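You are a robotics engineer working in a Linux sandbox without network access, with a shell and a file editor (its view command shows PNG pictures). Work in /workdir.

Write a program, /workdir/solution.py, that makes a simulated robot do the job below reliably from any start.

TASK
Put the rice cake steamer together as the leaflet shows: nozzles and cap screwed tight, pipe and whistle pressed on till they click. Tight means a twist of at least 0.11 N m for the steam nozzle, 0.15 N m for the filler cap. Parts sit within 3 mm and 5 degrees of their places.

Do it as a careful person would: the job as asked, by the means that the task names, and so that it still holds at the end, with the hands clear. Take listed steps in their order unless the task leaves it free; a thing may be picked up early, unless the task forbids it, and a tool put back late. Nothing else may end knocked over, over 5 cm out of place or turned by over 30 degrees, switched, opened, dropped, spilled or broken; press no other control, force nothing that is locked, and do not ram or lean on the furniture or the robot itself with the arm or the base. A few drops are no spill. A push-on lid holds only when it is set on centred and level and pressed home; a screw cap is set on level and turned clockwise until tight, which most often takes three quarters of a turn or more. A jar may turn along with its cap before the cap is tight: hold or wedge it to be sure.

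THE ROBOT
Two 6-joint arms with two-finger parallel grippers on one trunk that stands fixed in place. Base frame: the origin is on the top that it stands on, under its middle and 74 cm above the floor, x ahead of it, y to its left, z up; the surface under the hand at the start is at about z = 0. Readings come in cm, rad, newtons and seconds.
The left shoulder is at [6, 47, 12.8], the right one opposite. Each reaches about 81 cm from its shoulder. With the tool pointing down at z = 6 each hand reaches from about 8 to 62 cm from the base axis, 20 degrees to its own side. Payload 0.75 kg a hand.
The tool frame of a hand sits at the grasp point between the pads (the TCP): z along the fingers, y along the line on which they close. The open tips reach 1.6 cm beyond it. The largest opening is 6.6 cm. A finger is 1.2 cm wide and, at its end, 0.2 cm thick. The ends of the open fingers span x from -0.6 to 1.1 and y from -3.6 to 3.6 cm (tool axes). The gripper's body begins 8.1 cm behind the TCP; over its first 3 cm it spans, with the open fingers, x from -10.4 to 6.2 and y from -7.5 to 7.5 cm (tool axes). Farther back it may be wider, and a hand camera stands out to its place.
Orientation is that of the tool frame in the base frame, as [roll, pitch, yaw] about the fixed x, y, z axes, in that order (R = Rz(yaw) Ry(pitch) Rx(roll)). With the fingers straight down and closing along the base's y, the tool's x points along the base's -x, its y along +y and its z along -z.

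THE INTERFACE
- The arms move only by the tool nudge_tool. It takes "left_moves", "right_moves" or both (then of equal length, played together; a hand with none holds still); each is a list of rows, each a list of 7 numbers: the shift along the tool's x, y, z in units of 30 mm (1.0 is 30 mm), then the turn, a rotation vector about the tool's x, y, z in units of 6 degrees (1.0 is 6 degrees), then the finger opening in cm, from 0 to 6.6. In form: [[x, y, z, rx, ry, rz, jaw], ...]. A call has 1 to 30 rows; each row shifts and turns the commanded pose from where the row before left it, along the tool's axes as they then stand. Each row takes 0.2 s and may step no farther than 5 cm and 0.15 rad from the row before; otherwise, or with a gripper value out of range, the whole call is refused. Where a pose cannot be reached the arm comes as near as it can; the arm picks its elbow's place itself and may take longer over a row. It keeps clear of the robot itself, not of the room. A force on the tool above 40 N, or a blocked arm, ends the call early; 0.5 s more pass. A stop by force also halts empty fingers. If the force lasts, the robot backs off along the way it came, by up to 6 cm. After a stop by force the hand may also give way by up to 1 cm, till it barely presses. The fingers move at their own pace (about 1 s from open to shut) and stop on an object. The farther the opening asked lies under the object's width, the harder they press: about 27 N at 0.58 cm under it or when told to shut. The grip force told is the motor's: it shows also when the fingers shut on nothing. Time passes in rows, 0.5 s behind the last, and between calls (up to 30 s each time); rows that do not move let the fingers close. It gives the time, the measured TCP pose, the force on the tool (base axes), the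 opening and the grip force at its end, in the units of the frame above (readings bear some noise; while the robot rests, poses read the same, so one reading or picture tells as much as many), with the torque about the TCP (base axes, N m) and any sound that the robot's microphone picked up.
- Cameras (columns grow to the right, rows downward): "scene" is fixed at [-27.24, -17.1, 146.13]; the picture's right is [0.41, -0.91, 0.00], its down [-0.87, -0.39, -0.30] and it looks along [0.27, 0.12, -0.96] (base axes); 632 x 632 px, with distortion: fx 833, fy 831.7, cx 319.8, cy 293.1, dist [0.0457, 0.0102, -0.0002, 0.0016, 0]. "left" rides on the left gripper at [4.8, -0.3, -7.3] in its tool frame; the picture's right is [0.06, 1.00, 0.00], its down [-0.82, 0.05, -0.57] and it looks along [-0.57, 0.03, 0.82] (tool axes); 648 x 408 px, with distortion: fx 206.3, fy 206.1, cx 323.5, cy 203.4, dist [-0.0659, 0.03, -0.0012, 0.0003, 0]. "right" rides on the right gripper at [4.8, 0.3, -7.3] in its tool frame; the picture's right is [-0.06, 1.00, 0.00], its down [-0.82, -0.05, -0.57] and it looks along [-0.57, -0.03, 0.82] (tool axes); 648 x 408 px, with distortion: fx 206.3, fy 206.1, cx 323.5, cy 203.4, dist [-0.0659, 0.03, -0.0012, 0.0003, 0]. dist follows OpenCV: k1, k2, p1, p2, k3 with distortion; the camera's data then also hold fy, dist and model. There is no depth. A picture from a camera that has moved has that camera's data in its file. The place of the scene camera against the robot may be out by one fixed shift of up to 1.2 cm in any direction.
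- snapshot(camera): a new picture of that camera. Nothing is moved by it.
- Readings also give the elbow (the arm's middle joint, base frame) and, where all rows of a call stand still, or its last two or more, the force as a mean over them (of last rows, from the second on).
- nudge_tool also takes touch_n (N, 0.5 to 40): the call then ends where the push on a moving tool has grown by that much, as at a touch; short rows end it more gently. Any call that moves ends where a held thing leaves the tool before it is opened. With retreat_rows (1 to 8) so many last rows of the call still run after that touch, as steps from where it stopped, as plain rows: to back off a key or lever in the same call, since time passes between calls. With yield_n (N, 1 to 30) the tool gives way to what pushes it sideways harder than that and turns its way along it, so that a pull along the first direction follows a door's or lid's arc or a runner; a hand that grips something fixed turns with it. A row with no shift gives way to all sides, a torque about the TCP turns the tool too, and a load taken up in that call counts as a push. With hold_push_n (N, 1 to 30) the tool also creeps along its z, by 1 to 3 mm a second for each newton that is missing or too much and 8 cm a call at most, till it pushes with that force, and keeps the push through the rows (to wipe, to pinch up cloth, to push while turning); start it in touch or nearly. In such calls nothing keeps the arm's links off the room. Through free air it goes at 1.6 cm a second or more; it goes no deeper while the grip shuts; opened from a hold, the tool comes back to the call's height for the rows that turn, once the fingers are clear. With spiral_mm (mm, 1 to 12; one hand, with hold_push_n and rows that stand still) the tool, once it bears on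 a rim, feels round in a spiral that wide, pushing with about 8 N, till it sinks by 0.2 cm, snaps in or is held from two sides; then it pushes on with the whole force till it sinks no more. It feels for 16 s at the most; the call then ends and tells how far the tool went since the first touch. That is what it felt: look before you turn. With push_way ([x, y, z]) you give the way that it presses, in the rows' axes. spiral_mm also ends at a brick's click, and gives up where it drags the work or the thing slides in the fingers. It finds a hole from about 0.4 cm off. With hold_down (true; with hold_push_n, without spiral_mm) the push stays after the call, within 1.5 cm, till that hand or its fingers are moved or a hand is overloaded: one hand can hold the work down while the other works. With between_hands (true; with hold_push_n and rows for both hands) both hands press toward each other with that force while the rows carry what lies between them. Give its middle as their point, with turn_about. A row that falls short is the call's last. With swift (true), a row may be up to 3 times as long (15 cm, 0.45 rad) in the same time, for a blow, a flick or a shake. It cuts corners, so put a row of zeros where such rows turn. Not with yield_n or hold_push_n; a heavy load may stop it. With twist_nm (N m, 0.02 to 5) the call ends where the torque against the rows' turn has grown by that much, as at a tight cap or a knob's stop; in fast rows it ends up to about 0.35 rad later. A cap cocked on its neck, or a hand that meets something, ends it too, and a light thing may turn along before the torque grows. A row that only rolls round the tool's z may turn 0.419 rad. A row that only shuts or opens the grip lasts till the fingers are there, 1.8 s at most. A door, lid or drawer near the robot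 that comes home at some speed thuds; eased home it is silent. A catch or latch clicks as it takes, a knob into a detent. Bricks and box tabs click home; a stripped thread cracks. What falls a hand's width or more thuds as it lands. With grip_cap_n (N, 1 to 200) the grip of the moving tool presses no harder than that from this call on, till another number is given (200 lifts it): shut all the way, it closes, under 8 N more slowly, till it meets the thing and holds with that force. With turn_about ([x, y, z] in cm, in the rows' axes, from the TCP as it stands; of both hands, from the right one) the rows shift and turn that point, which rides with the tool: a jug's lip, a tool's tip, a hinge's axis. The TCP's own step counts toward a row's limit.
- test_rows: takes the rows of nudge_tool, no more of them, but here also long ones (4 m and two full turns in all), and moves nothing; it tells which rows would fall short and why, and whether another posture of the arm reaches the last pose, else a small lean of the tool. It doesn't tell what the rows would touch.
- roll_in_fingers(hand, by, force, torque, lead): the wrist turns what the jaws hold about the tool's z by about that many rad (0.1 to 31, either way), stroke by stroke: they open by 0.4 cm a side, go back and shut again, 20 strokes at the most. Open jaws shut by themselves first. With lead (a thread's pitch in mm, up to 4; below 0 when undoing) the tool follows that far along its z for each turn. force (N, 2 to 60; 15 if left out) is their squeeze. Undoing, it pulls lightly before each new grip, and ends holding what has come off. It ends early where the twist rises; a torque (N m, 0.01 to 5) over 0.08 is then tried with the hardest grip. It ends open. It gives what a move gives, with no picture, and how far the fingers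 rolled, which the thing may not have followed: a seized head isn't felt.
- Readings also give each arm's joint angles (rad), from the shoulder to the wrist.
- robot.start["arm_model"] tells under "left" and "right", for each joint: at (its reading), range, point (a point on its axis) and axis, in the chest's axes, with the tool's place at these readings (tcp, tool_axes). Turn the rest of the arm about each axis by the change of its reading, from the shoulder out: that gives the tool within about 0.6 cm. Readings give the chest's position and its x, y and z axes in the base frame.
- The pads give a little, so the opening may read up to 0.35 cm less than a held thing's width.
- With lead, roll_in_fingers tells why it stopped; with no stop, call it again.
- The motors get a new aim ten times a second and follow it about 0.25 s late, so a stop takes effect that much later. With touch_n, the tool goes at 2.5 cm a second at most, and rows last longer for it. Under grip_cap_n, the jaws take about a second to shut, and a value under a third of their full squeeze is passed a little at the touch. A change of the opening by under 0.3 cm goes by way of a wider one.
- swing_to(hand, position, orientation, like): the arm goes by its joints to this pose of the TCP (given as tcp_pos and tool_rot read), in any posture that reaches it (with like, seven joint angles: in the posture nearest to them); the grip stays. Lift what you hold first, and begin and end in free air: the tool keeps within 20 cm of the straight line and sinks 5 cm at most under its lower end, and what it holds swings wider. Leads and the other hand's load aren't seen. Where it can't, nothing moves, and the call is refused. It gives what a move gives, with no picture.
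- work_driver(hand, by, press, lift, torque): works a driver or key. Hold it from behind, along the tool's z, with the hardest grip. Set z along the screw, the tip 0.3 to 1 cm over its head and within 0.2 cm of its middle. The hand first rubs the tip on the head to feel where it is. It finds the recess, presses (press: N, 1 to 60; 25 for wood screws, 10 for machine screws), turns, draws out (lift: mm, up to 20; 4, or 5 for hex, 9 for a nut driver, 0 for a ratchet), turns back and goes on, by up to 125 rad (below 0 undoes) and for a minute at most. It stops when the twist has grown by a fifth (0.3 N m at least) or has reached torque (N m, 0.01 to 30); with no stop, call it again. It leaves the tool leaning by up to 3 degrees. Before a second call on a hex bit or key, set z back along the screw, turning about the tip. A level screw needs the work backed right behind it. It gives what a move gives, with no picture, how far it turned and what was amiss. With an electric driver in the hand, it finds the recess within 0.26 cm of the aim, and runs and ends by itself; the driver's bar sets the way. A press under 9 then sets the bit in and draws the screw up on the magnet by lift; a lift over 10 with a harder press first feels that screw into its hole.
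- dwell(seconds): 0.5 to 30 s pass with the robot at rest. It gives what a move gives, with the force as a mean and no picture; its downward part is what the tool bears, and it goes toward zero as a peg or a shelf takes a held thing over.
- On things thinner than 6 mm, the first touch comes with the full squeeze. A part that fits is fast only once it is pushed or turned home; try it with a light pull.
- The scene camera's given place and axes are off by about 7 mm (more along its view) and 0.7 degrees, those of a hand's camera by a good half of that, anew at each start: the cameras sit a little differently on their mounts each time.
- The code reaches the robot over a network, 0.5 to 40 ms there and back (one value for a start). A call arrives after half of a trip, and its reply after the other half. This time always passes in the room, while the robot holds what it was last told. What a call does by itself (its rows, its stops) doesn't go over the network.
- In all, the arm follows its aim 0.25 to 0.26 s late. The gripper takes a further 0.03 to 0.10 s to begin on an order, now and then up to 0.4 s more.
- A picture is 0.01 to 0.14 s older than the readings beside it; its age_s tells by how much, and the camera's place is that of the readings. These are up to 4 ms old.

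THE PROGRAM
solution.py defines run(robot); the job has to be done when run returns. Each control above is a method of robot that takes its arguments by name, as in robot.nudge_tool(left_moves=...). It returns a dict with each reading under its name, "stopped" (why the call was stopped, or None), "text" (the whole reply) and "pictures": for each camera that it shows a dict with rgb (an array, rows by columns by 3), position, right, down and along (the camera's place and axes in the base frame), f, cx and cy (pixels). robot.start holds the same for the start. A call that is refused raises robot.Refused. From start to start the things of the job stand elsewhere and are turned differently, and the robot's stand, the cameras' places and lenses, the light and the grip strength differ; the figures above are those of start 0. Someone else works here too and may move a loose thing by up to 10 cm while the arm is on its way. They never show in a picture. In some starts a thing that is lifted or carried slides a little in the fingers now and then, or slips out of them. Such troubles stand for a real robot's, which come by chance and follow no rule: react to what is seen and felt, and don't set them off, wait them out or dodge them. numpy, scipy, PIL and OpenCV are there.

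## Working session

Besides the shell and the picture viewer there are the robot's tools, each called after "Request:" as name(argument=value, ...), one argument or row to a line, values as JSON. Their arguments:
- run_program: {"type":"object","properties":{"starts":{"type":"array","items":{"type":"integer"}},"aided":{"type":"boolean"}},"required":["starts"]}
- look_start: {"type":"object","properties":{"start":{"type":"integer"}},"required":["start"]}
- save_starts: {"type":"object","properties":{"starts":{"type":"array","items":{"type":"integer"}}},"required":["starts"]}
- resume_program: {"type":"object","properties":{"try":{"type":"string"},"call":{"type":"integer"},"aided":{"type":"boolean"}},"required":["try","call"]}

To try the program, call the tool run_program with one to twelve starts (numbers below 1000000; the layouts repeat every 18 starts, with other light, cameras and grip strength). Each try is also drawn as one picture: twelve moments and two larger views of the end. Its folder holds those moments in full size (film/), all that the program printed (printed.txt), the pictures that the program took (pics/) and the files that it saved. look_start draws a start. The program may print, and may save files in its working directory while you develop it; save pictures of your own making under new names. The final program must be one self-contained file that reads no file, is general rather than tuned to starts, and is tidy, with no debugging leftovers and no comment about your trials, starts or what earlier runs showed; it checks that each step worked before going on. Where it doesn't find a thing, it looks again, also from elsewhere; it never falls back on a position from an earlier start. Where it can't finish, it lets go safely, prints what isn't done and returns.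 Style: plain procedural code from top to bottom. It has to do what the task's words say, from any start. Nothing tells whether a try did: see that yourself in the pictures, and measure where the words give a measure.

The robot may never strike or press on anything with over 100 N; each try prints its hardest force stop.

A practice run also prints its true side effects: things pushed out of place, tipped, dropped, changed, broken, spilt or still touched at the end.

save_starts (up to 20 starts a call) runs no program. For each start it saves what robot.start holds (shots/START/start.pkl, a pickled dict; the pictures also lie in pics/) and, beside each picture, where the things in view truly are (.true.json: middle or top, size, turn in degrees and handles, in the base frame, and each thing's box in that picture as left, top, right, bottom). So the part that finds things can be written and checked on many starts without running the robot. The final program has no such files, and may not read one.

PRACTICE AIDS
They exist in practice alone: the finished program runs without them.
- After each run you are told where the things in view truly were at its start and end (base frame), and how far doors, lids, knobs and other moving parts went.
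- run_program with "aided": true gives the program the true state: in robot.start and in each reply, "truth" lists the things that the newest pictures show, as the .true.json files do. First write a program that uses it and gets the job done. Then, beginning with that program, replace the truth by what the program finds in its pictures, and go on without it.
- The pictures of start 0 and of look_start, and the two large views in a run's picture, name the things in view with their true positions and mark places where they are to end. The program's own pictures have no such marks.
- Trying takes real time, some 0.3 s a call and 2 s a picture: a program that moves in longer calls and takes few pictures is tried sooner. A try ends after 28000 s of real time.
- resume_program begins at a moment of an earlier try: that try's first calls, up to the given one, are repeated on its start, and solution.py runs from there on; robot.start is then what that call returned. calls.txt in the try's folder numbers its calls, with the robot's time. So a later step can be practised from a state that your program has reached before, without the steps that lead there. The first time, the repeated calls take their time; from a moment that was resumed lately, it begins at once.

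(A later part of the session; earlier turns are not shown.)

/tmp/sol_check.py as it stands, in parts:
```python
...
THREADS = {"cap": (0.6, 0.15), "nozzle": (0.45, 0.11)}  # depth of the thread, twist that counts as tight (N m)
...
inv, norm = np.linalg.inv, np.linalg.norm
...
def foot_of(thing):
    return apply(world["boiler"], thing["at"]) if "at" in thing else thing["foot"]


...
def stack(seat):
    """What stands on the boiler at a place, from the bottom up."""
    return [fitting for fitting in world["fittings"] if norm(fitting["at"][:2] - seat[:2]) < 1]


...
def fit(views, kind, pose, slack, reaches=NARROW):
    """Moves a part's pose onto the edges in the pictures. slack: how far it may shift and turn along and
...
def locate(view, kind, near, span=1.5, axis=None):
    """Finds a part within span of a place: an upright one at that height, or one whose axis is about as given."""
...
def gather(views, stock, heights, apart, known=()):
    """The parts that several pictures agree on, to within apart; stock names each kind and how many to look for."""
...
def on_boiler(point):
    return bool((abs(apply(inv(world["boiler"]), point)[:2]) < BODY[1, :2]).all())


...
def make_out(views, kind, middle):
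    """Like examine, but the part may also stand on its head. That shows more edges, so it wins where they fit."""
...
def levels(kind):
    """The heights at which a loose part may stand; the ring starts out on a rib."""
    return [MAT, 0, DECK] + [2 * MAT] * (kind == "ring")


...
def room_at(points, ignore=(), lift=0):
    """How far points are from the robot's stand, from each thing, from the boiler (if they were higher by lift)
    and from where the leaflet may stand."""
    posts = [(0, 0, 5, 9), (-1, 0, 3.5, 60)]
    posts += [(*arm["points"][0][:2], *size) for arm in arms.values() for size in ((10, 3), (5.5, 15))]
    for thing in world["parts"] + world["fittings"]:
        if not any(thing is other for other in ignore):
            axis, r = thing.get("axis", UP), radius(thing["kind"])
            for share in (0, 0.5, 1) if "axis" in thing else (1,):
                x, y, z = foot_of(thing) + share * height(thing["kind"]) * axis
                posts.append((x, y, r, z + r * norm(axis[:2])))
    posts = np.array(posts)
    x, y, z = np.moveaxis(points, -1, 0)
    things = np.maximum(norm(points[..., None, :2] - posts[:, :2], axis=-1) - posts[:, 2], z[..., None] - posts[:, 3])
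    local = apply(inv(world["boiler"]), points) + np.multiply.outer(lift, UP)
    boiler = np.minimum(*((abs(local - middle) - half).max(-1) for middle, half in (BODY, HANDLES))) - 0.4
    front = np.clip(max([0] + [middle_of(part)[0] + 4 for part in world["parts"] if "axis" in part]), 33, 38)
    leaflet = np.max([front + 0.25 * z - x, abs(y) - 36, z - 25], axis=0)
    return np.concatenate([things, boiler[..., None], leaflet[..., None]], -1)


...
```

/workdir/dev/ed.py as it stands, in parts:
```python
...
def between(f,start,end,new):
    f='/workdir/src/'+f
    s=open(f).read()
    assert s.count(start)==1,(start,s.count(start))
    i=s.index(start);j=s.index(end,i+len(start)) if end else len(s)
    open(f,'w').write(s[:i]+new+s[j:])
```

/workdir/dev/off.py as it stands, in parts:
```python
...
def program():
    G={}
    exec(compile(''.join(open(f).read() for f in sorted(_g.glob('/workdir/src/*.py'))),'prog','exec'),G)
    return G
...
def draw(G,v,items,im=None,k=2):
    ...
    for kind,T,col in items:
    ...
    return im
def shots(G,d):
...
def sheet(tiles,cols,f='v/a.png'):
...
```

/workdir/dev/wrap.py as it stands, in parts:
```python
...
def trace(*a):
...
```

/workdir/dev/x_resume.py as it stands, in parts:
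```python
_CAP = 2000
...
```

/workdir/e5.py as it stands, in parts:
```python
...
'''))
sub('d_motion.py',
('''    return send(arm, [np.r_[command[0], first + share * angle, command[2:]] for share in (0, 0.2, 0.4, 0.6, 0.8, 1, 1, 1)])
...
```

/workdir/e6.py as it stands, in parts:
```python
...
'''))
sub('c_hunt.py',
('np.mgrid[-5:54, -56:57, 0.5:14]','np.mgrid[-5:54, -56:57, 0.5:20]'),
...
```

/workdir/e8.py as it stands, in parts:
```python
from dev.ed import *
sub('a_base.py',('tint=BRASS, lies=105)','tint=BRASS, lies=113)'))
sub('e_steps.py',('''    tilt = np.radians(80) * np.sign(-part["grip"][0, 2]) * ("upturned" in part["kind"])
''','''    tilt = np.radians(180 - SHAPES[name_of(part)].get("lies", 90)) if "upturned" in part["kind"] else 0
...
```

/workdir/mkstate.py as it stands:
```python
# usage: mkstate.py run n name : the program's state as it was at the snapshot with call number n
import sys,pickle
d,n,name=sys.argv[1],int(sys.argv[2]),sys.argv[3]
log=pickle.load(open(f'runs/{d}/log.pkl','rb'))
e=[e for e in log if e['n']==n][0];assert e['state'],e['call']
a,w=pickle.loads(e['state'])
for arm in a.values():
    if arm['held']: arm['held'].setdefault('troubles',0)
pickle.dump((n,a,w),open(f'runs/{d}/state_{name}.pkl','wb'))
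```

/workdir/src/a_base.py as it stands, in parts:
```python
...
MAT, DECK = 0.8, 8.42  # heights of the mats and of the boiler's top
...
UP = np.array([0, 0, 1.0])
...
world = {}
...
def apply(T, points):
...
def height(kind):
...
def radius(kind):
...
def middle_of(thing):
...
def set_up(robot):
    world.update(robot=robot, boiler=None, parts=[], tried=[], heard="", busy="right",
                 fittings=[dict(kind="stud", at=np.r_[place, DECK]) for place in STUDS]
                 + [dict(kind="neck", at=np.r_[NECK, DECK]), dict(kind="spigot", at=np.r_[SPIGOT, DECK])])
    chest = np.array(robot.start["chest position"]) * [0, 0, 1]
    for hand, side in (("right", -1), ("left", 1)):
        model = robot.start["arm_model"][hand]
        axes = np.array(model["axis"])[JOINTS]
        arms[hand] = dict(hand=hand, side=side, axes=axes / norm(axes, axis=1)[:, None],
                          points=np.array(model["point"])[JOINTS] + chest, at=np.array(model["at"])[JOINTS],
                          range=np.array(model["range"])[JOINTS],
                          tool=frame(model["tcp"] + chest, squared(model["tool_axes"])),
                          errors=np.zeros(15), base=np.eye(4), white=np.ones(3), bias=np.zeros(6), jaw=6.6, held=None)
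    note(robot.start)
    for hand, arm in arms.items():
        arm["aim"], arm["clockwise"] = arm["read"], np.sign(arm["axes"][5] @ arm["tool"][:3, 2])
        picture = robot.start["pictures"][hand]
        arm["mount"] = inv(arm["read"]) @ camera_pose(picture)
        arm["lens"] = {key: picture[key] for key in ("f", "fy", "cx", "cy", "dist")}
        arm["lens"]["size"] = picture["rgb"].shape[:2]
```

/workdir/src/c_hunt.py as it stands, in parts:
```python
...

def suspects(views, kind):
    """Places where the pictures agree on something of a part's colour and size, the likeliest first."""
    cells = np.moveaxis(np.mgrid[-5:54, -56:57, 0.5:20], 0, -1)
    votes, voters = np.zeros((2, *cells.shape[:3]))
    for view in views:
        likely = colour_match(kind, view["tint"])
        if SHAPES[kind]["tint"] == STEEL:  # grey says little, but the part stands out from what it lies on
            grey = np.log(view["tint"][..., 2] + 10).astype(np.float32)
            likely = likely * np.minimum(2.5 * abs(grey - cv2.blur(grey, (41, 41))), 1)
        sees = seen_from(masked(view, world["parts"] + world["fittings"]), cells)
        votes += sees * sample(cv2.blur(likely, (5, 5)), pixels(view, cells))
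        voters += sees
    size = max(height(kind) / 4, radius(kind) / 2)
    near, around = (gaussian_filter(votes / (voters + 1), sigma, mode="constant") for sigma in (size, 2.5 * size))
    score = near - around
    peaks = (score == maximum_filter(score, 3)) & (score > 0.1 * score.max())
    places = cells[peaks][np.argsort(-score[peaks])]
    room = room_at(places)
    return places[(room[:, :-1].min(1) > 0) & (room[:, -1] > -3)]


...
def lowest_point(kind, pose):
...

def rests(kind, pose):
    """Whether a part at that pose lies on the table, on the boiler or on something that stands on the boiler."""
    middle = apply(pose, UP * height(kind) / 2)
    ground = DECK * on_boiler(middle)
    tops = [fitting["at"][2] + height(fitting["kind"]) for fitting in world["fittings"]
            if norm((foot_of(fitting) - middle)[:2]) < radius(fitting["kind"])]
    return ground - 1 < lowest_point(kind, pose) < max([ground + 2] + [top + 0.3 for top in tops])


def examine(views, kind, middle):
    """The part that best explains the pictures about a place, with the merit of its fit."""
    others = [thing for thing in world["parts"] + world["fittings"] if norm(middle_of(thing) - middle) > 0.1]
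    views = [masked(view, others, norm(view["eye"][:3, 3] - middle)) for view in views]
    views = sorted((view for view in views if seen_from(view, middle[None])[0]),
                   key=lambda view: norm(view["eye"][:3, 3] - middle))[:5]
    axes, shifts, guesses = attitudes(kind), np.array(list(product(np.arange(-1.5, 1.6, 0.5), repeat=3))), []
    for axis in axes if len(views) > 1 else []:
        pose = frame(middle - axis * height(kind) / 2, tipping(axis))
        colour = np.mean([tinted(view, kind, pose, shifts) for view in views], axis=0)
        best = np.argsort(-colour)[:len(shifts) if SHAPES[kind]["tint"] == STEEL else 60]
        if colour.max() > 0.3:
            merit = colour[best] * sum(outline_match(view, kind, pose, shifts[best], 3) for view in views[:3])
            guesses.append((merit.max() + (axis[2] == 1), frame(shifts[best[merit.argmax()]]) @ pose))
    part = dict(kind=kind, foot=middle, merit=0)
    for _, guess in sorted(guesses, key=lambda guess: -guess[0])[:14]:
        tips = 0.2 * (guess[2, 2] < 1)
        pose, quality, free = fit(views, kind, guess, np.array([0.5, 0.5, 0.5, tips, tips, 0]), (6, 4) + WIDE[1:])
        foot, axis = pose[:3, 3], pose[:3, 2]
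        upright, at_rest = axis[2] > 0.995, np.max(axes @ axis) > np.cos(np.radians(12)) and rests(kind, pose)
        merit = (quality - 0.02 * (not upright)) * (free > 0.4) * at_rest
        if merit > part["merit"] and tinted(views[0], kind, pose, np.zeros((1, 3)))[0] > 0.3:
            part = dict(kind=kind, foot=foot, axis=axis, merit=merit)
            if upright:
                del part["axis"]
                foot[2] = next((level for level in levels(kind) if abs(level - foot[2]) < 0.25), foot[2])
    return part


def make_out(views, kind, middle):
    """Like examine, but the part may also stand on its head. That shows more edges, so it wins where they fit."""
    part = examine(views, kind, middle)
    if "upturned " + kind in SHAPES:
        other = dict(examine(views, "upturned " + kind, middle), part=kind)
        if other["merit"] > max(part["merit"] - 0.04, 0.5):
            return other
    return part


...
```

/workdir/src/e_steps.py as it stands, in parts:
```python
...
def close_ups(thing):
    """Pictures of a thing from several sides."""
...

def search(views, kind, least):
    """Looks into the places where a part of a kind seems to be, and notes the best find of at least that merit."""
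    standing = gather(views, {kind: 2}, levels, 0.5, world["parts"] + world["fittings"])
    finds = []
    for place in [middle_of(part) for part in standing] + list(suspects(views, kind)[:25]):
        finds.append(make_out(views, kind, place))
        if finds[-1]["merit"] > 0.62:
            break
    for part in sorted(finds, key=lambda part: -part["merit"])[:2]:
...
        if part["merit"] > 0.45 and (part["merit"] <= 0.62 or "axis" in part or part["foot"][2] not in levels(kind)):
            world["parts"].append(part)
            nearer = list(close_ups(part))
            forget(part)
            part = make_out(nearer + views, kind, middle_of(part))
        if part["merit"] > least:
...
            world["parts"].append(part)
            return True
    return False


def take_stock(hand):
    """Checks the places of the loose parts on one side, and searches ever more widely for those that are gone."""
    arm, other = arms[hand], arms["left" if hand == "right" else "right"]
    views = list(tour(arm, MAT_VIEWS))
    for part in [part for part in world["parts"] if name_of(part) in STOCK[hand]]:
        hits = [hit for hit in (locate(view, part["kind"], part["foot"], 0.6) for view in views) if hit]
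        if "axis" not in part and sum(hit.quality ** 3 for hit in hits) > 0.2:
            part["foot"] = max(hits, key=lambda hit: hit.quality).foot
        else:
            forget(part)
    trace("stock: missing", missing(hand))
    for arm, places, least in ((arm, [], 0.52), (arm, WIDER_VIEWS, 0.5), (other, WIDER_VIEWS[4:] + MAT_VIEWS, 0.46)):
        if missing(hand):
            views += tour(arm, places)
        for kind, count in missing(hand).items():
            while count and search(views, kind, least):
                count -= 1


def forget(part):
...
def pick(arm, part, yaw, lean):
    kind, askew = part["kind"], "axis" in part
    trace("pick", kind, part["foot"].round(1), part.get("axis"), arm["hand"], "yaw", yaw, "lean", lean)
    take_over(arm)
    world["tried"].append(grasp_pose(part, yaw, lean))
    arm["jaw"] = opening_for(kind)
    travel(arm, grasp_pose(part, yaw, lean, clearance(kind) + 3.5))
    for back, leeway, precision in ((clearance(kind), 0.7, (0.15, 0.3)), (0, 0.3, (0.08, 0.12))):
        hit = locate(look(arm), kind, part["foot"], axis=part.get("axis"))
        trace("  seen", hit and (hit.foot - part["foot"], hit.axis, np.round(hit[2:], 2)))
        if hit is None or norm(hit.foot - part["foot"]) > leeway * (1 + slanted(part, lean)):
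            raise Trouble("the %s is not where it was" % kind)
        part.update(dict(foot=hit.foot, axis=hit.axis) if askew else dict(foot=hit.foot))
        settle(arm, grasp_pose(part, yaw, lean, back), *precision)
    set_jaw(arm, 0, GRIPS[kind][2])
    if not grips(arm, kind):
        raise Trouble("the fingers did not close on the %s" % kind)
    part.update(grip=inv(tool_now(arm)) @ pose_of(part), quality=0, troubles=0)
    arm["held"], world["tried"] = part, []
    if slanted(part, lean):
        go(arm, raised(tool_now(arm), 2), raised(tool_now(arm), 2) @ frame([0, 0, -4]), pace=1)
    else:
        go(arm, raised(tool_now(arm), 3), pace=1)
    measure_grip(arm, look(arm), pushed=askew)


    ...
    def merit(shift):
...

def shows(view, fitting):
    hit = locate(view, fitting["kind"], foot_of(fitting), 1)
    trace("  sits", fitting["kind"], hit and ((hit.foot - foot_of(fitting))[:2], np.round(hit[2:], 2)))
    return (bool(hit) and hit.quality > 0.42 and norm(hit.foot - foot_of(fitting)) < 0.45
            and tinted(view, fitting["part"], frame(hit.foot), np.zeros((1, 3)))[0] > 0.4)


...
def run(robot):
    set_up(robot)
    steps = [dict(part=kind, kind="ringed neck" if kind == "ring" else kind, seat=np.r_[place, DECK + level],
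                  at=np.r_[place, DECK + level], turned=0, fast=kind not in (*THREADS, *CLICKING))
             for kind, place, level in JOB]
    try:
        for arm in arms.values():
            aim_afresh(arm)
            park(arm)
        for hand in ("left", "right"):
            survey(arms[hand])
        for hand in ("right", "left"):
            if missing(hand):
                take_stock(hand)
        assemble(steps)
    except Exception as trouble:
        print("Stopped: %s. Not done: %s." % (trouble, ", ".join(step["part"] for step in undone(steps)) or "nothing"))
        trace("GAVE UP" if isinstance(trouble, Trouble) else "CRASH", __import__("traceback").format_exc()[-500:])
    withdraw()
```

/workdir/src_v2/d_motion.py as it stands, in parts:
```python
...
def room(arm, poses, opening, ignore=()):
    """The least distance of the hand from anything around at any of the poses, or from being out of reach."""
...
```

```bash
cd /workdir; cat > t82.py <<'EOF'
# quality of a fitting against the quality of what is beneath it, in the pictures of the 'sits' check
from dev.off import *
import glob,re,collections,pickle
G=program();S=collections.defaultdict(list)
for f in sorted(glob.glob('runs/03[78]*/trace.txt'))+['runs/041_start48/trace.txt']:
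    d=f.split('/')[1];L=open(f).read().split('\n');ns={}
    for k,l in enumerate(L):
        m=re.match(r'\s*(\d+)\s+sits (.+?) \(',l)
        if m and (m.group(2) in('cap','nozzle','pipe','whistle') or 'lowered' in L[k-1]): ns[int(m.group(1))]=(m.group(2),'lowered' in L[k-1])
    for n,arm,v in shots(G,d):
        if n in ns:
            kind,pos=ns[n];best=None
            for k2,place,level in G['JOB']:
                if k2!=kind: continue
                at=np.r_[place,G['DECK']+level+G['THREADS'].get(kind,[0])[0]]
                st=G['stack'](at)
                if any(s['kind']==kind for s in st): continue
                h=G['locate'](v,kind,G['apply'](G['world']['boiler'],at),1)
                if h and (best is None or h.quality>best[0]):
                    b=G['locate'](v,st[-1]['kind'],G['foot_of'](st[-1]),1)
                    best=(round(h.quality,2),round(b.quality,2) if b else 0)
            if best: S[kind,pos].append((*map(float,best),d[2:],n))
for k,v in S.items():
    v.sort(key=lambda x:x[0]-x[1]);print(k,len(v),v[:5],'...',v[-4:])
EOF
python3 t82.py
```

```text
('cap', True) 24 [(0.57, 0.36, '7_start59', 137), (0.6, 0.36, '7_start56', 101), (0.6, 0.36, '7_start58', 112), (0.58, 0.33, '7_start64', 125), (0.61, 0.36, '7_start61', 112)] ... [(0.56, 0.0, '7_start54', 108), (0.56, 0.0, '7_start57', 125), (0.56, 0.0, '8_start65', 166), (0.61, 0.0, '8_start72', 114)]
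('nozzle', False) 4 [(0.38, 0.5, '8_start71', 512), (0.33, 0.4, '8_start71', 518), (0.31, 0.32, '8_start71', 506), (0.72, 0.0, '7_start49', 266)] ... [(0.38, 0.5, '8_start71', 512), (0.33, 0.4, '8_start71', 518), (0.31, 0.32, '8_start71', 506), (0.72, 0.0, '7_start49', 266)]
('nozzle', True) 94 [(0.57, 0.35, '8_start75', 476), (0.7, 0.45, '8_start66', 403), (0.67, 0.39, '7_start54', 278), (0.65, 0.36, '8_start69', 564), (0.72, 0.42, '8_start72', 463)] ... [(0.72, 0.0, '7_start55', 488), (0.72, 0.0, '7_start64', 307), (0.74, 0.0, '8_start68', 476), (0.76, 0.0, '7_start49', 349)]
('mould', True) 89 [(0.66, 0.44, '7_start49', 704), (0.62, 0.39, '7_start63', 621), (0.66, 0.42, '7_start49', 669), (0.62, 0.37, '7_start49', 728), (0.69, 0.43, '8_start67', 699)] ... [(0.73, 0.0, '8_start69', 843), (0.75, 0.0, '8_start72', 760), (0.77, 0.0, '7_start59', 803), (0.79, 0.0, '8_start75', 795)]
('lid', True) 81 [(0.62, 0.46, '8_start65', 1017), (0.56, 0.39, '8_start68', 957), (0.74, 0.56, '7_start62', 873), (0.63, 0.45, '8_start69', 865), (0.61, 0.43, '8_start76', 1062)] ... [(0.67, 0.3, '8_start69', 910), (0.71, 0.33, '8_start65', 1114), (0.66, 0.0, '8_start71', 900), (0.91, 0.0, '8_start72', 1130)]
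('cap', False) 8 [(0.34, 0.8, '1_start48', 187), (0.35, 0.76, '1_start48', 190), (0.36, 0.77, '1_start48', 193), (0.33, 0.69, '8_start68', 119), (0.35, 0.68, '1_start48', 196)] ... [(0.35, 0.68, '1_start48', 196), (0.32, 0.64, '8_start68', 104), (0.35, 0.65, '8_start68', 113), (0.36, 0.65, '8_start68', 116)]
('whistle', False) 4 [(0.3, 0.82, '8_start74', 622), (0.31, 0.81, '8_start74', 1127), (0.32, 0.81, '8_start74', 740), (0.33, 0.82, '8_start74', 1024)] ... [(0.3, 0.82, '8_start74', 622), (0.31, 0.81, '8_start74', 1127), (0.32, 0.81, '8_start74', 740), (0.33, 0.82, '8_start74', 1024)]
```

Request:
resume_program(
  try="038_start73",
  call=976,
  aided=true,
)

```text
start 73: the program ran to its end; ended at 1797 s after 86 calls; force stops 0; side effects: none; picture: runs/042_start73/film.png
truly, at the start (base frame, cm): boiler middle [18.5, 2.5, 5.1], turned -94.0 degrees; bamboo mould middle [26.9, 36.5, 4.3], turned 93.0 degrees; mould lid middle [27.3, 28.5, 2.4], turned 93.0 degrees; bamboo mould middle [19.5, 36.1, 4.3], turned 93.0 degrees; mould lid middle [19.9, 28.1, 2.4], turned 93.0 degrees; bamboo mould middle [12.1, 35.6, 4.3], turned 93.0 degrees; mould lid middle [12.6, 27.7, 2.4], turned 93.0 degrees; bamboo mould middle [5.6, 33.2, 4.3], turned 76.0 degrees; mould lid middle [5.2, 27.2, 2.4], turned 93.0 degrees; sealing ring middle [6.0, -29.6, 1.9], turned 94.0 degrees; steam nozzle middle [27.6, -20.1, 2.1], turned 94.0 degrees; steam nozzle middle [20.2, -20.6, 2.1], turned 94.0 degrees; steam nozzle middle [12.8, -21.1, 2.1], turned 94.0 degrees; steam nozzle middle [5.4, -21.6, 2.1], turned 94.0 degrees; filler cap middle [13.4, -29.1, 1.8], turned 94.0 degrees; whistle pipe middle [28.1, -28.1, 4.1], turned 94.0 degrees
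truly, at the end (base frame, cm): boiler middle [18.5, 2.5, 5.1], turned -94.0 degrees; bamboo mould middle [14.5, -7.1, 13.1], turned 44.0 degrees; mould lid middle [14.6, -7.1, 17.4], turned 51.0 degrees; bamboo mould middle [15.0, -0.6, 13.1], turned 76.0 degrees; mould lid middle [15.0, -0.4, 17.4], turned 64.0 degrees; bamboo mould middle [15.4, 6.0, 13.1], turned 91.0 degrees; mould lid middle [15.5, 6.0, 17.4], turned 130.0 degrees; bamboo mould middle [15.9, 12.5, 13.1], turned -149.0 degrees; mould lid middle [15.9, 12.6, 17.4], turned 151.0 degrees; sealing ring middle [23.0, 8.7, 8.7], turned -154.0 degrees; steam nozzle middle [15.8, 12.6, 9.7], turned 153.0 degrees; steam nozzle middle [15.4, 6.0, 9.7], turned 125.0 degrees; steam nozzle middle [14.9, -0.6, 9.7], turned 57.0 degrees; steam nozzle middle [14.4, -7.2, 9.7], turned 25.0 degrees; filler cap middle [23.0, 8.8, 9.9], turned 176.0 degrees; whistle pipe middle [22.0, -4.4, 11.7], turned 84.0 degrees
```

```bash
cd /workdir; grep -v "boiler" runs/042_start73/trace.txt | cut -c1-150 | head -50
```

```text
 985   sits mould (array([ 0.01, -0.06]), array([0.56, 0.61, 0.58]))
 985   sits lid (array([0.06, 0.04]), array([0.78, 1.  , 0.66]))
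 985   sits lid (array([0.  , 0.09]), array([0.67, 1.  , 0.64]))
 985   sits lid (array([ 0.06, -0.01]), array([0.73, 1.  , 0.62]))
 988   sits lid (array([ 0.99, -0.43]), array([0.36, 1.  , 0.61]))
 991   sits lid (array([-0.08,  0.12]), array([0.38, 1.  , 0.89]))
 994   sits lid (array([ 0.91, -0.13]), array([0.46, 1.  , 0.75]))
 997   sits lid None
1000   sits lid (array([-0.02,  0.27]), array([0.37, 1.  , 0.87]))
1003   sits lid (array([ 0.38, -0.45]), array([0.46, 1.  , 0.6 ]))
1018 stock: missing {'lid': 1}
1018   suspect lid [16.29 12.49 18.22] None 0.61 of 25
1036 found lid [16.27 12.53 18.18] None 0.63
1036 == mark r0
1037 pick lid [16.3 12.5 16.6] None left yaw -72 lean 0
1039   seen (array([ 0.02, -0.02,  0.  ]), array([0., 0., 1.]), array([0.72, 1.  , 0.83]))
1041   seen (array([-0.01, -0.02,  0.  ]), array([0., 0., 1.]), array([0.7 , 0.94, 0.8 ]))
1045   grip [-0.08 -0.1   0.03] [0.  0.2] q 0.61 w 1.61
1048   grip [-0.01 -0.01  0.01] [-0.1  0.1] q 0.62 w 1.61
1055   grip [ 0.01  0.   -0.  ] [-0.2  0.1] q 0.70 w 1.61
1056   push 1 [-0.05  0.04 -0.29] 
1057   grip [-0.06 -0.01 -0.17] [1.5 0. ] q 0.62 w 1.59
1057   lowered [-0.03 -0.02 -0.12] to -0.15 tilt 0.03 
1060   sits lid (array([-0.01,  0.11]), array([0.73, 0.96, 0.82]))
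1060 STEP DONE
1062 END real 172 cpu 26
```

```bash
cd /workdir; cat > e9.py <<'EOF'
from dev.ed import *
sub('e_steps.py',('''def shows(view, fitting):
    hit = locate(view, fitting["kind"], foot_of(fitting), 1)
''','''def shows(view, fitting):
    """Whether a picture shows a fitting at its place. One that covers a thread must fit better than the bare thread."""
    below = [thing for thing in stack(fitting["at"]) if thing is not fitting][-1]
    bare = fitting["kind"] in THREADS and locate(view, below["kind"], foot_of(below), 1)
    hit = locate(view, fitting["kind"], foot_of(fitting), 1)
'''),
('''    return (bool(hit) and hit.quality > 0.42 and norm(hit.foot - foot_of(fitting)) < 0.45
''','''    return (bool(hit) and hit.quality > max(0.42, bare.quality if bare else 0)
            and norm(hit.foot - foot_of(fitting)) < 0.45
'''))
EOF
python3 e9.py; python3 final.py /tmp/sol_check.py; python3 build.py dev/x_resume.py 036_start48 x
```

```text
1598 lines; over 120: []
resume at call 174
```

Request:
resume_program(
  try="036_start48",
  call=174,
  aided=true,
)

```text
start 48: the program ran to its end; ended at 544 s after 222 calls; force stops 0; side effects: none; picture: runs/043_start48/film.png
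truly, at the start (base frame, cm): boiler middle [17.5, -3.3, 5.1], turned -91.0 degrees; bamboo mould middle [24.3, 31.2, 4.3], turned 86.0 degrees; mould lid middle [23.7, 23.2, 2.4], turned 86.0 degrees; bamboo mould middle [16.9, 31.7, 4.3], turned 86.0 degrees; mould lid middle [16.4, 23.7, 2.4], turned 86.0 degrees; bamboo mould middle [9.5, 32.2, 4.3], turned 86.0 degrees; mould lid middle [9.0, 24.2, 2.4], turned 86.0 degrees; bamboo mould middle [2.1, 32.6, 4.3], turned 86.0 degrees; mould lid middle [1.6, 24.7, 2.4], turned 86.0 degrees; sealing ring middle [4.1, -34.1, 1.9], turned 92.0 degrees; steam nozzle middle [26.0, -25.5, 2.1], turned 92.0 degrees; steam nozzle middle [18.6, -25.7, 2.1], turned 92.0 degrees; steam nozzle middle [11.2, -25.9, 2.1], turned 92.0 degrees; steam nozzle middle [3.8, -26.1, 2.1], turned 92.0 degrees; filler cap middle [11.5, -33.9, 1.8], turned 92.0 degrees; whistle pipe middle [26.2, -33.5, 4.1], turned 92.0 degrees
truly, at the end (base frame, cm): boiler middle [17.5, -3.3, 5.1], turned -91.0 degrees; bamboo mould middle [24.3, 31.2, 4.3], turned 86.0 degrees; mould lid middle [23.7, 23.2, 2.4], turned 86.0 degrees; bamboo mould middle [16.9, 31.7, 4.3], turned 86.0 degrees; mould lid middle [16.4, 23.7, 2.4], turned 86.0 degrees; bamboo mould middle [9.5, 32.2, 4.3], turned 86.0 degrees; mould lid middle [9.0, 24.2, 2.4], turned 86.0 degrees; bamboo mould middle [2.1, 32.6, 4.3], turned 86.0 degrees; mould lid middle [1.6, 24.7, 2.4], turned 86.0 degrees; sealing ring middle [21.6, 3.3, 8.7], turned 156.0 degrees; steam nozzle middle [26.0, -25.5, 2.1], turned 92.0 degrees; steam nozzle middle [18.6, -25.7, 2.1], turned 92.0 degrees; steam nozzle middle [11.2, -25.9, 2.1], turned 92.0 degrees; steam nozzle middle [3.8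, -26.1, 2.1], turned 92.0 degrees; filler cap middle [21.6, 3.3, 9.9], turned 97.0 degrees; whistle pipe middle [26.2, -33.5, 4.1], turned 92.0 degrees
```

```bash
cd /workdir; grep -v "boiler\|sits\|stroke" runs/043_start48/trace.txt | cut -c1-150 | head -50
```

```text
 218 stock: missing {'cap': 1}
 218   suspect upturned cap [ 18.85 -29.79   1.79] None 0.66 of 1
 218 found upturned cap [ 18.85 -29.79   1.79] None 0.66
 218 == mark r0
 224   yaw 138 room 0.4
 224 pick upturned cap [ 18.9 -29.8   0.8] None right yaw 138 lean 35
 226   seen (array([-0.07,  0.01,  0.  ]), array([0., 0., 1.]), array([0.62, 1.  , 0.96]))
 229   seen (array([-0.04, -0.01,  0.  ]), array([0., 0., 1.]), array([0.57, 1.  , 0.93]))
 233   grip [ 0.1  -0.02 -0.11] [-0.6  0.1] q 0.72 w 3.65
 233 TROUBLE the cap is upside down
 285 stock: missing {'cap': 1}
 285   suspect cap [19.03  0.29 10.39] [ 0.81 -0.58 -0.  ] 0.68 of 1
 303 found cap [19.03  0.41 10.28] [ 0.81 -0.59  0.  ] 0.61
 303 == mark r1
 304   yaw 138 room -0.2
 304 pick cap [18.2  1.  10.3] [ 0.81 -0.59  0.  ] right yaw 138 lean -25
 306   seen (array([-0.04,  0.07, -0.03]), array([ 0.81, -0.59,  0.01]), array([0.71, 1.  , 0.98]))
 309   seen (array([-0.06,  0.02, -0.01]), array([ 0.81, -0.59,  0.02]), array([0.67, 1.  , 0.97]))
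 314   grip [ 0.09  0.01 -0.13] [0. 0.] q 0.59 w 3.72
 317   grip [ 0.01  0.01 -0.02] [-0.  0.] q 0.65 w 3.72
 321   grip [ 0.   -0.   -0.01] [-0. -0.] q 0.65 w 3.72
 322   dip [-0.02 -0.03  1.12] [ 0.07 -0.09 -0.  ] entry 0.64 
 323   push 1 [ 0.06 -0.07 -0.03] 
 324   grip [ 0.04 -0.01 -0.02] [ 0. -0.] q 0.66 w 3.69
 324   lowered [ 0.09 -0.07 -0.  ] to -0.15 tilt 0.01 
 380   STOPPED stopped in row 3 (left hand): the torque grew by the amount asked; the commanded pose is n
 392   nip 3 0.36 
 394 STEP DONE
 396 END real 548 cpu 38
```

```bash
cd /workdir; cat > t83.py <<'EOF'
# merits of the upright and the upturned shape where a cap or nozzle was searched for
from dev.off import *
import glob,re,collections,pickle
G=program()
for f in sorted(glob.glob('runs/03[78]*/trace.txt')):
    d=f.split('/')[1];L=open(f).read().split('\n');ns={}
    for l in L:
        m=re.match(r'\s*(\d+)\s+suspect (cap|nozzle) \[(.*?)\] (None|\[.*?\]) (\S+)',l)
        if m and float(m.group(5))>.55: ns[int(m.group(1))]=(m.group(2),np.array(m.group(3).split(),float),m.group(4))
    if not ns: continue
    V=[]
    for n,arm,v in shots(G,d):
        if n>max(ns): break
        V=[(k,w) for k,w in V if k>n-16]+[(n,v)]
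        if n in ns:
            kind,mid,ax=ns[n];views=[w for _,w in V]
            G['world']['parts']=[p for p in G['world']['parts'] if np.linalg.norm(G['middle_of'](p)-mid)>1.5]
            print(d,n,kind,ax,['%.2f'%G['examine'](views,k,mid)['merit'] for k in(kind,'upturned '+kind)],flush=True)
EOF
time python3 t83.py
```

```text
037_start56 297 nozzle None ['0.67', '0.58']
037_start59 65 nozzle None ['0.77', '0.66']
037_start60 342 nozzle None ['0.59', '0.53']
038_start65 135 cap None ['0.64', '0.47']
038_start68 135 cap None ['0.78', '0.57']
038_start68 356 nozzle None ['0.77', '0.67']
038_start69 436 nozzle None ['0.69', '0.61']
038_start71 536 nozzle [-0.1  -0.36  0.93] ['0.75', '0.46']
038_start72 421 nozzle [ 0.08 -0.29  0.95] ['0.71', '0.41']
038_start72 553 nozzle None ['0.77', '0.68']
038_start72 607 nozzle None ['0.75', '0.66']
038_start73 337 nozzle None ['0.62', '0.00']
038_start73 461 nozzle None ['0.71', '0.58']
038_start74 403 nozzle None ['0.80', '0.67']
real	0m47.699s
user	0m45.918s
sys	0m1.073s
```

```bash
cd /workdir; cat > e10.py <<'EOF'
from dev.ed import *
sub('c_hunt.py',('''    """Like examine, but the part may also stand on its head. That shows more edges, so it wins where they fit."""
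''','''    """Like examine, but the part may also stand on its head. A cap that does so fits either shape."""
'''),
('max(part["merit"] - 0.04, 0.5)','max(part["merit"] - 0.08 * (kind == "cap"), 0.5)'))
EOF
python3 e10.py
cat > t84.py <<'EOF'
# where does the lost whistle rank among the suspects?
from dev.off import *
G=program();V=[]
for n,arm,v in shots(G,'038_start74'):
    if 631<=n<=722: V.append((n,v))
    if n in(646,682):
        views=[w for _,w in V];G['world']['parts']=[p for p in G['world']['parts'] if p['kind']!='whistle']
        S=G['suspects'](views,'whistle');print(n,len(views),len(S),[(k,p.tolist()) for k,p in enumerate(S) if p[0]>28 and -26<p[1]<-12])
        for p in([33,-19,1.1],[32,-18,1.1],[34,-20,1.1]):
            r=G['examine'](views,'whistle',np.array(p,float));print(G['middle_of'](r).round(1),r.get('axis'),r['merit'])
    if n>=682: break
sheet([np.ascontiguousarray(draw(G,w,[('whistle',np.array([33,-19,0.]),(0,0,255))],k=1)[::-1,::-1]) for _,w in V[:8]],2)
EOF
python3 t84.py
```

```text
646 6 431 [(33, [33.0, -24.0, 0.5]), (116, [30.0, -13.0, 6.5]), (120, [31.0, -14.0, 1.5]), (123, [30.0, -16.0, 1.5]), (143, [35.0, -15.0, 19.5]), (183, [32.0, -22.0, 18.5]), (195, [33.0, -21.0, 9.5]), (197, [37.0, -25.0, 18.5]), (199, [32.0, -21.0, 13.5]), (200, [29.0, -23.0, 12.5]), (206, [39.0, -24.0, 18.5]), (207, [31.0, -21.0, 1.5]), (212, [40.0, -18.0, 17.5]), (217, [35.0, -16.0, 8.5]), (218, [37.0, -20.0, 10.5]), (228, [36.0, -20.0, 18.5]), (233, [31.0, -22.0, 11.5]), (234, [30.0, -23.0, 19.5]), (237, [38.0, -19.0, 17.5]), (240, [34.0, -20.0, 3.5]), (246, [30.0, -25.0, 7.5]), (266, [32.0, -19.0, 10.5]), (269, [30.0, -23.0, 14.5]), (303, [32.0, -21.0, 5.5]), (343, [36.0, -13.0, 0.5]), (350, [29.0, -22.0, 8.5]), (351, [32.0, -14.0, 15.5]), (429, [32.0, -16.0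, 13.5])]
[ 33.  -19.    2.5] None 0
[ 32.  -18.    2.5] None 0
[ 35.1 -20.7   1.8] [0.6  0.13 0.79] 0.39910885583657546
682 17 532 [(81, [33.0, -24.0, 0.5]), (124, [35.0, -23.0, 18.5]), (175, [36.0, -20.0, 18.5]), (182, [33.0, -14.0, 14.5]), (205, [36.0, -16.0, 1.5]), (219, [39.0, -15.0, 17.5]), (222, [32.0, -13.0, 19.5]), (239, [40.0, -13.0, 16.5]), (242, [30.0, -25.0, 18.5]), (243, [34.0, -16.0, 19.5]), (246, [36.0, -22.0, 11.5]), (255, [39.0, -21.0, 18.5]), (256, [33.0, -24.0, 19.5]), (262, [30.0, -15.0, 19.5]), (291, [37.0, -20.0, 15.5]), (308, [39.0, -21.0, 15.5]), (319, [36.0, -17.0, 11.5]), (326, [34.0, -21.0, 12.5]), (330, [31.0, -20.0, 19.5]), (403, [29.0, -24.0, 4.5]), (404, [30.0, -21.0, 1.5]), (405, [30.0, -16.0, 1.5]), (410, [31.0, -14.0, 1.5]), (417, [29.0, -22.0, 4.5]), (425, [32.0, -22.0, 18.5]), (432, [34.0, -16.0, 4.5]), (483, [29.0, -23.0, 12.5]), (518, [36.0, -14.0, 16.5]), (526, [32.0, -18.0, 7.5])]
[ 30.7 -19.3   0.9] [-0.96  0.1  -0.25] 0.24958394822367733
[ 30.8 -19.8   1.3] [ 0.99  0.08 -0.14] 0.2438359815815123
[ 35.9 -20.6   1.4] None 0.2636487078473863
```

View /workdir/v/a.png

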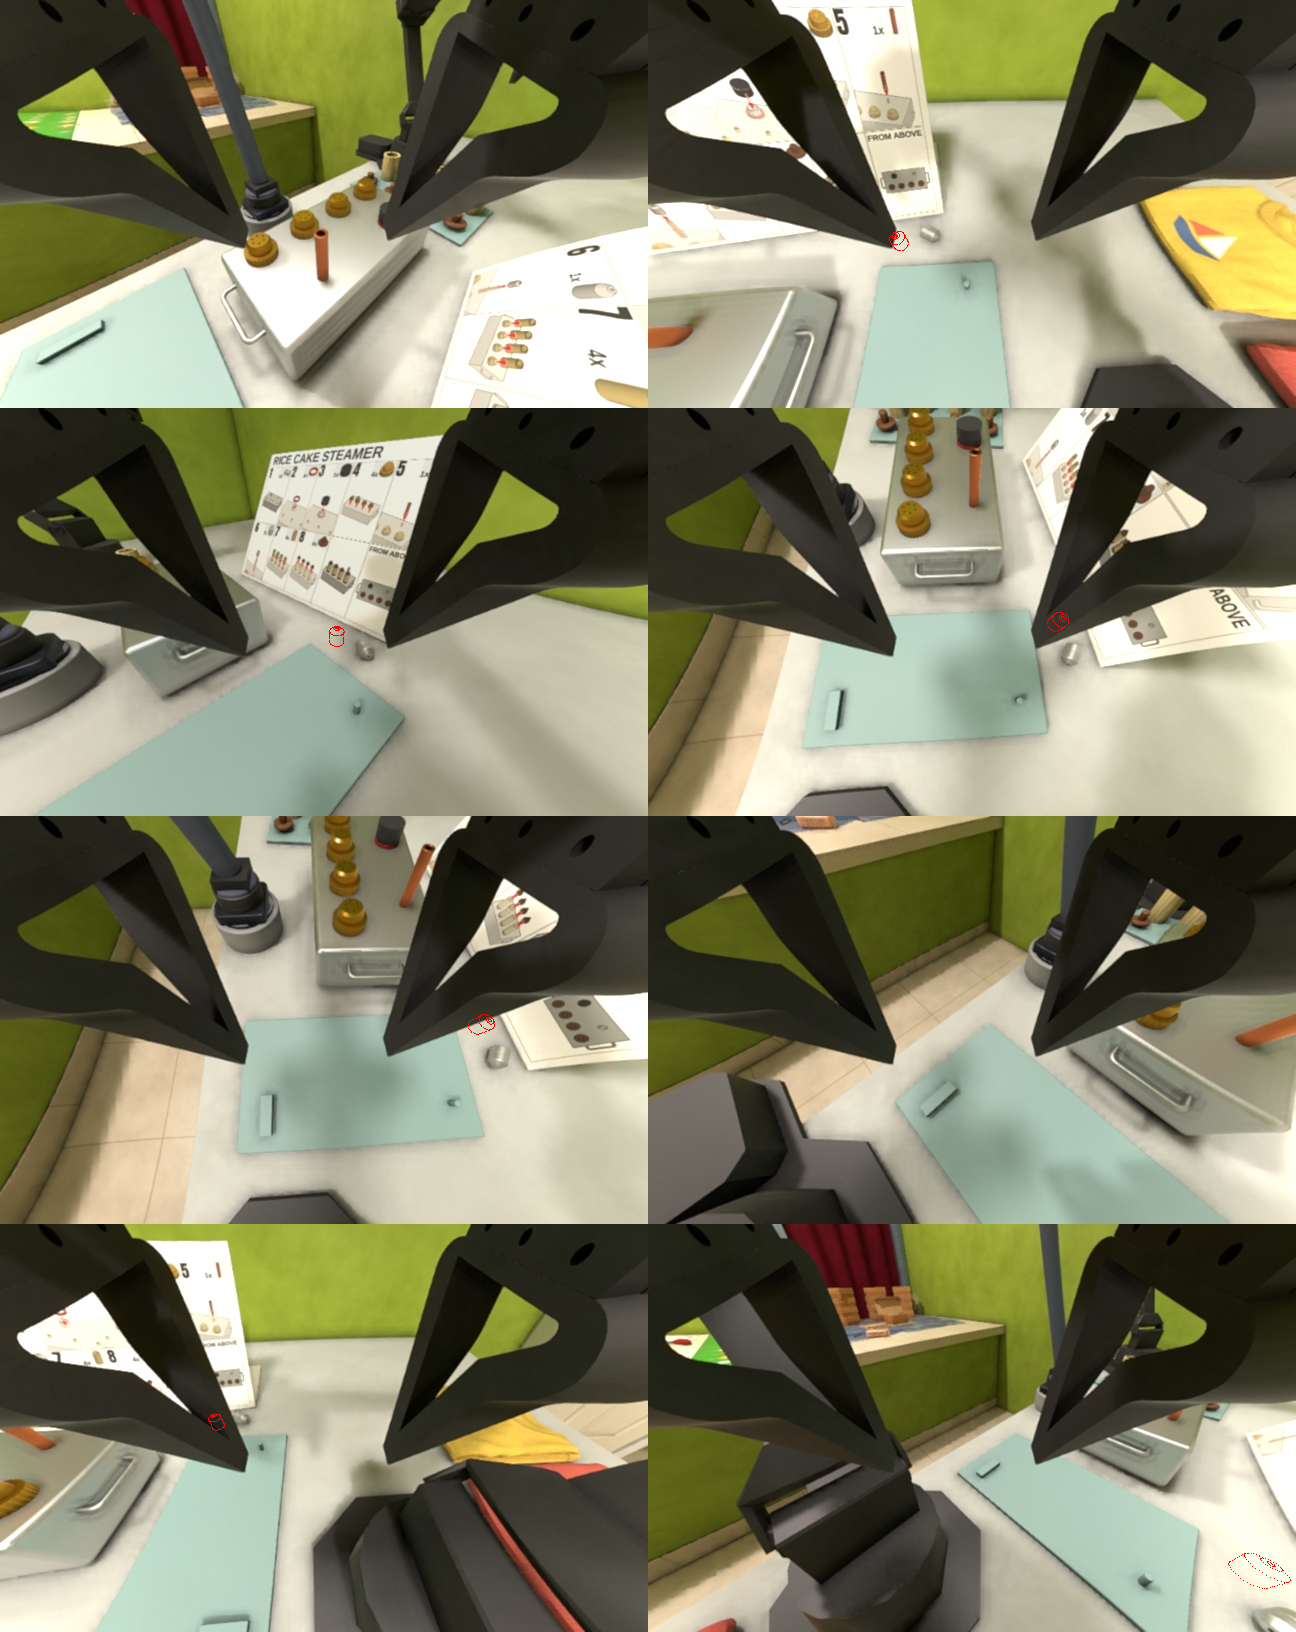

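```bash
cd /workdir; cat > e11.py <<'EOF'
from dev.ed import *
between('c_hunt.py','def rests(kind, pose):','def examine(views, kind, middle):','''def rests(kind, pose):
    low, high = footing(apply(pose, UP * height(kind) / 2))
    return low < lowest_point(kind, pose) < high


''')
sub('c_hunt.py',('''def suspects(views, kind):
''','''def footing(point):
    """The range of heights in which a part about a point may come to rest: on the table, the boiler or a fitting."""
    ground = DECK * on_boiler(point)
    tops = [fitting["at"][2] + height(fitting["kind"]) for fitting in world["fittings"]
            if norm((foot_of(fitting) - point)[:2]) < radius(fitting["kind"])]
    return ground - 1, max([ground + 2] + [top + 0.3 for top in tops])


def suspects(views, kind):
'''),
('''    return places[(room[:, :-1].min(1) > 0) & (room[:, -1] > -3)]
''','''    return [place for place in places[(room[:, :-1].min(1) > 0) & (room[:, -1] > -3)]
            if place[2] < footing(place)[1] + max(height(kind) / 2, radius(kind)) + 0.5]
'''))
sub('e_steps.py',('list(suspects(views, kind)[:25])','suspects(views, kind)[:25]'))
EOF
python3 e11.py; sed -i 's/for p in(\[33,-19,1.1\].*/for p in([33,-24,.5],):/; /^sheet/d' t84.py; python3 t84.py
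```

```text
646 6 83 [(11, [33.0, -24.0, 0.5]), (37, [31.0, -14.0, 1.5]), (38, [30.0, -16.0, 1.5]), (50, [31.0, -21.0, 1.5]), (54, [34.0, -20.0, 3.5]), (69, [36.0, -13.0, 0.5])]
[ 34.  -23.6   0.4] [ 0.08 -1.   -0.05] 0.4151774695149819
682 17 94 [(25, [33.0, -24.0, 0.5]), (50, [36.0, -16.0, 1.5]), (78, [30.0, -21.0, 1.5]), (79, [30.0, -16.0, 1.5]), (81, [31.0, -14.0, 1.5])]
[ 34.1 -23.8   0.2] [ 0.84 -0.53 -0.11] 0.3905435603307798
```

```bash
cd /workdir; cat > e12.py <<'EOF'
from dev.ed import *
between('e_steps.py','def search(views, kind, least):','def take_stock(hand):','''def search(views, kind, least):
    """Looks into the places where a part of a kind seems to be, and notes the best find of at least that merit.
    Places that were looked into before give way to new ones."""
    standing = gather(views, {kind: 2}, levels, 0.5, world["parts"] + world["fittings"])
    finds = []
    for place in [middle_of(part) for part in standing] + suspects(views, kind)[:30]:
        finds.append(make_out(views, kind, place))
        if finds[-1]["merit"] > 0.62:
            break

    def promise(part):
        return part["merit"] - 0.1 * sum(norm(middle_of(part) - place) < 2 for place in world["searched"])

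    for part in sorted(finds, key=promise, reverse=True)[:2]:
        trace("  suspect", part["kind"], middle_of(part), part.get("axis"), "%.2f" % part["merit"], "of", len(finds))
        world["searched"].append(middle_of(part))
        if part["merit"] > 0.35 and (part["merit"] <= 0.62 or "axis" in part or part["foot"][2] not in levels(kind)):
            world["parts"].append(part)
            nearer = list(close_ups(part))
            forget(part)
            part = make_out(nearer + views, kind, middle_of(part))
        if part["merit"] > least:
            trace("found", part["kind"], middle_of(part), part.get("axis"), "%.2f" % part["merit"])
            world["parts"].append(part)
            return True
    return False


''')
sub('a_base.py',('tried=[], heard','tried=[], searched=[], heard'))
sub('e_steps.py',('''    arm["held"], world["tried"] = part, []
''','''    arm["held"], world["tried"], world["searched"] = part, [], []
'''))
EOF
python3 e12.py; python3 final.py /tmp/sol_check.py; sed -i 's/^    steps = \[dict(part=kind/    world.setdefault("searched", [])\n&/' dev/x_resume.py; python3 build.py dev/x_resume.py 038_start74 x; grep -n "def close_ups" -A8 src/e_steps.py
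```

```text
1609 lines; over 120: []
resume at call 604
120:def close_ups(thing):
121-    """Pictures of a thing from several sides."""
122-    arm = nearest_arm(thing)
123-    above = middle_of(thing) * [1, arm["side"], 1] + [0, 0, height(thing["kind"]) / 2 + 6]
124-    return tour(arm, [(*(above + pointing(yaw) @ [back, 0, 0]), yaw, lean) for yaw, lean, back
125-                      in ((-90, 20, 2), (-50, 20, 2), (-130, 10, 2), (0, 10, 0), (-70, 40, 3), (-140, 20, 7))])
126-
127-
128-def search(views, kind, least):
```

```bash
cd /workdir; cat > e13.py <<'EOF'
from dev.ed import *
sub('e_steps.py',('''        if part["merit"] > 0.35 and (part["merit"] <= 0.62 or "axis" in part or part["foot"][2] not in levels(kind)):
''','''        plain = part["merit"] > 0.62 and "axis" not in part and part["foot"][2] in levels(kind)
        if part["merit"] > least - 0.1 and not plain:
'''))
sub('d_motion.py',('''    front = np.clip(max([0] + [middle_of(part)[0] + 4 for part in world["parts"] if "axis" in part]), 33, 38)
''','''    fallen = [middle_of(part)[0] for part in world["parts"] if "axis" in part and part["merit"] > 0.55]
    front = np.clip(max([0] + fallen) + 4, 33, 38)
'''))
EOF
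python3 e13.py; python3 final.py /tmp/sol_check.py; python3 build.py dev/x_resume.py 038_start74 x
```

```text
1611 lines; over 120: []
resume at call 604
```

Request:
resume_program(
  try="038_start74",
  call=604,
  aided=true,
)

```text
start 74: the program ran to its end; ended at 1351 s after 86 calls; force stops 0; side effects: none; picture: runs/044_start74/film.png
truly, at the start (base frame, cm): boiler middle [17.7, 2.1, 5.1], turned -90.0 degrees; bamboo mould middle [27.6, 33.4, 4.3], turned 85.0 degrees; mould lid middle [26.9, 25.4, 2.4], turned 85.0 degrees; bamboo mould middle [20.3, 34.1, 4.3], turned 85.0 degrees; mould lid middle [19.5, 26.1, 2.4], turned 85.0 degrees; bamboo mould middle [12.9, 34.8, 4.3], turned 85.0 degrees; mould lid middle [12.2, 26.8, 2.4], turned 85.0 degrees; bamboo mould middle [6.8, 33.2, 4.3], turned 78.0 degrees; mould lid middle [4.8, 27.5, 2.4], turned 85.0 degrees; sealing ring middle [3.7, -28.5, 1.9], turned 90.0 degrees; steam nozzle middle [25.9, -20.5, 2.1], turned 90.0 degrees; steam nozzle middle [18.5, -20.5, 2.1], turned 90.0 degrees; steam nozzle middle [11.1, -20.5, 2.1], turned 90.0 degrees; steam nozzle middle [3.7, -20.5, 2.1], turned 90.0 degrees; filler cap middle [11.1, -28.5, 1.8], turned 90.0 degrees; whistle pipe middle [25.9, -28.5, 4.1], turned 90.0 degrees
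truly, at the end (base frame, cm): boiler middle [17.7, 2.0, 5.1], turned -90.0 degrees; bamboo mould middle [27.6, 33.4, 4.3], turned 85.0 degrees; mould lid middle [26.9, 25.4, 2.4], turned 85.0 degrees; bamboo mould middle [20.3, 34.1, 4.3], turned 85.0 degrees; mould lid middle [19.5, 26.1, 2.4], turned 85.0 degrees; bamboo mould middle [12.9, 34.8, 4.3], turned 85.0 degrees; mould lid middle [12.2, 26.8, 2.4], turned 85.0 degrees; bamboo mould middle [6.8, 33.2, 4.3], turned 78.0 degrees; mould lid middle [4.8, 27.5, 2.4], turned 85.0 degrees; sealing ring middle [21.7, 8.6, 8.7], turned -65.0 degrees; steam nozzle middle [14.4, 12.0, 9.7], turned 120.0 degrees; steam nozzle middle [14.3, 5.4, 9.7], turned 97.0 degrees; steam nozzle middle [14.3, -1.2, 9.7], turned 49.0 degrees; steam nozzle middle [14.2, -7.8, 9.7], turned 41.0 degrees; filler cap middle [21.7, 8.6, 9.9], turned 3.0 degrees; whistle pipe middle [21.6, -4.6, 11.7], turned 120.0 degrees
```

```bash
cd /workdir; grep -v "boiler\|sits\|stroke" runs/044_start74/trace.txt | cut -c1-130 | head -50
```

```text
 646 stock: missing {'whistle': 1}
 646   suspect whistle [  9.   -37.81   1.85] [ 0.01 -0.94  0.35] 0.54 of 30
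 653   suspect whistle [  8.08 -37.91   1.56] [ 0.01 -0.93  0.36] 0.50 of 30
 682   suspect whistle [ -3.08 -39.89   0.69] [-0.7   0.69  0.16] 0.44 of 30
 685   travel [ -4.1 -42.7  20.1] room -1.9 1
 685 TROUBLE the right hand has no free way
 686 TROUBLE a place is out of the right hand's reach
 687 TROUBLE a place is out of the right hand's reach
 688 TROUBLE a place is out of the right hand's reach
 690 END real 276 cpu 95
```

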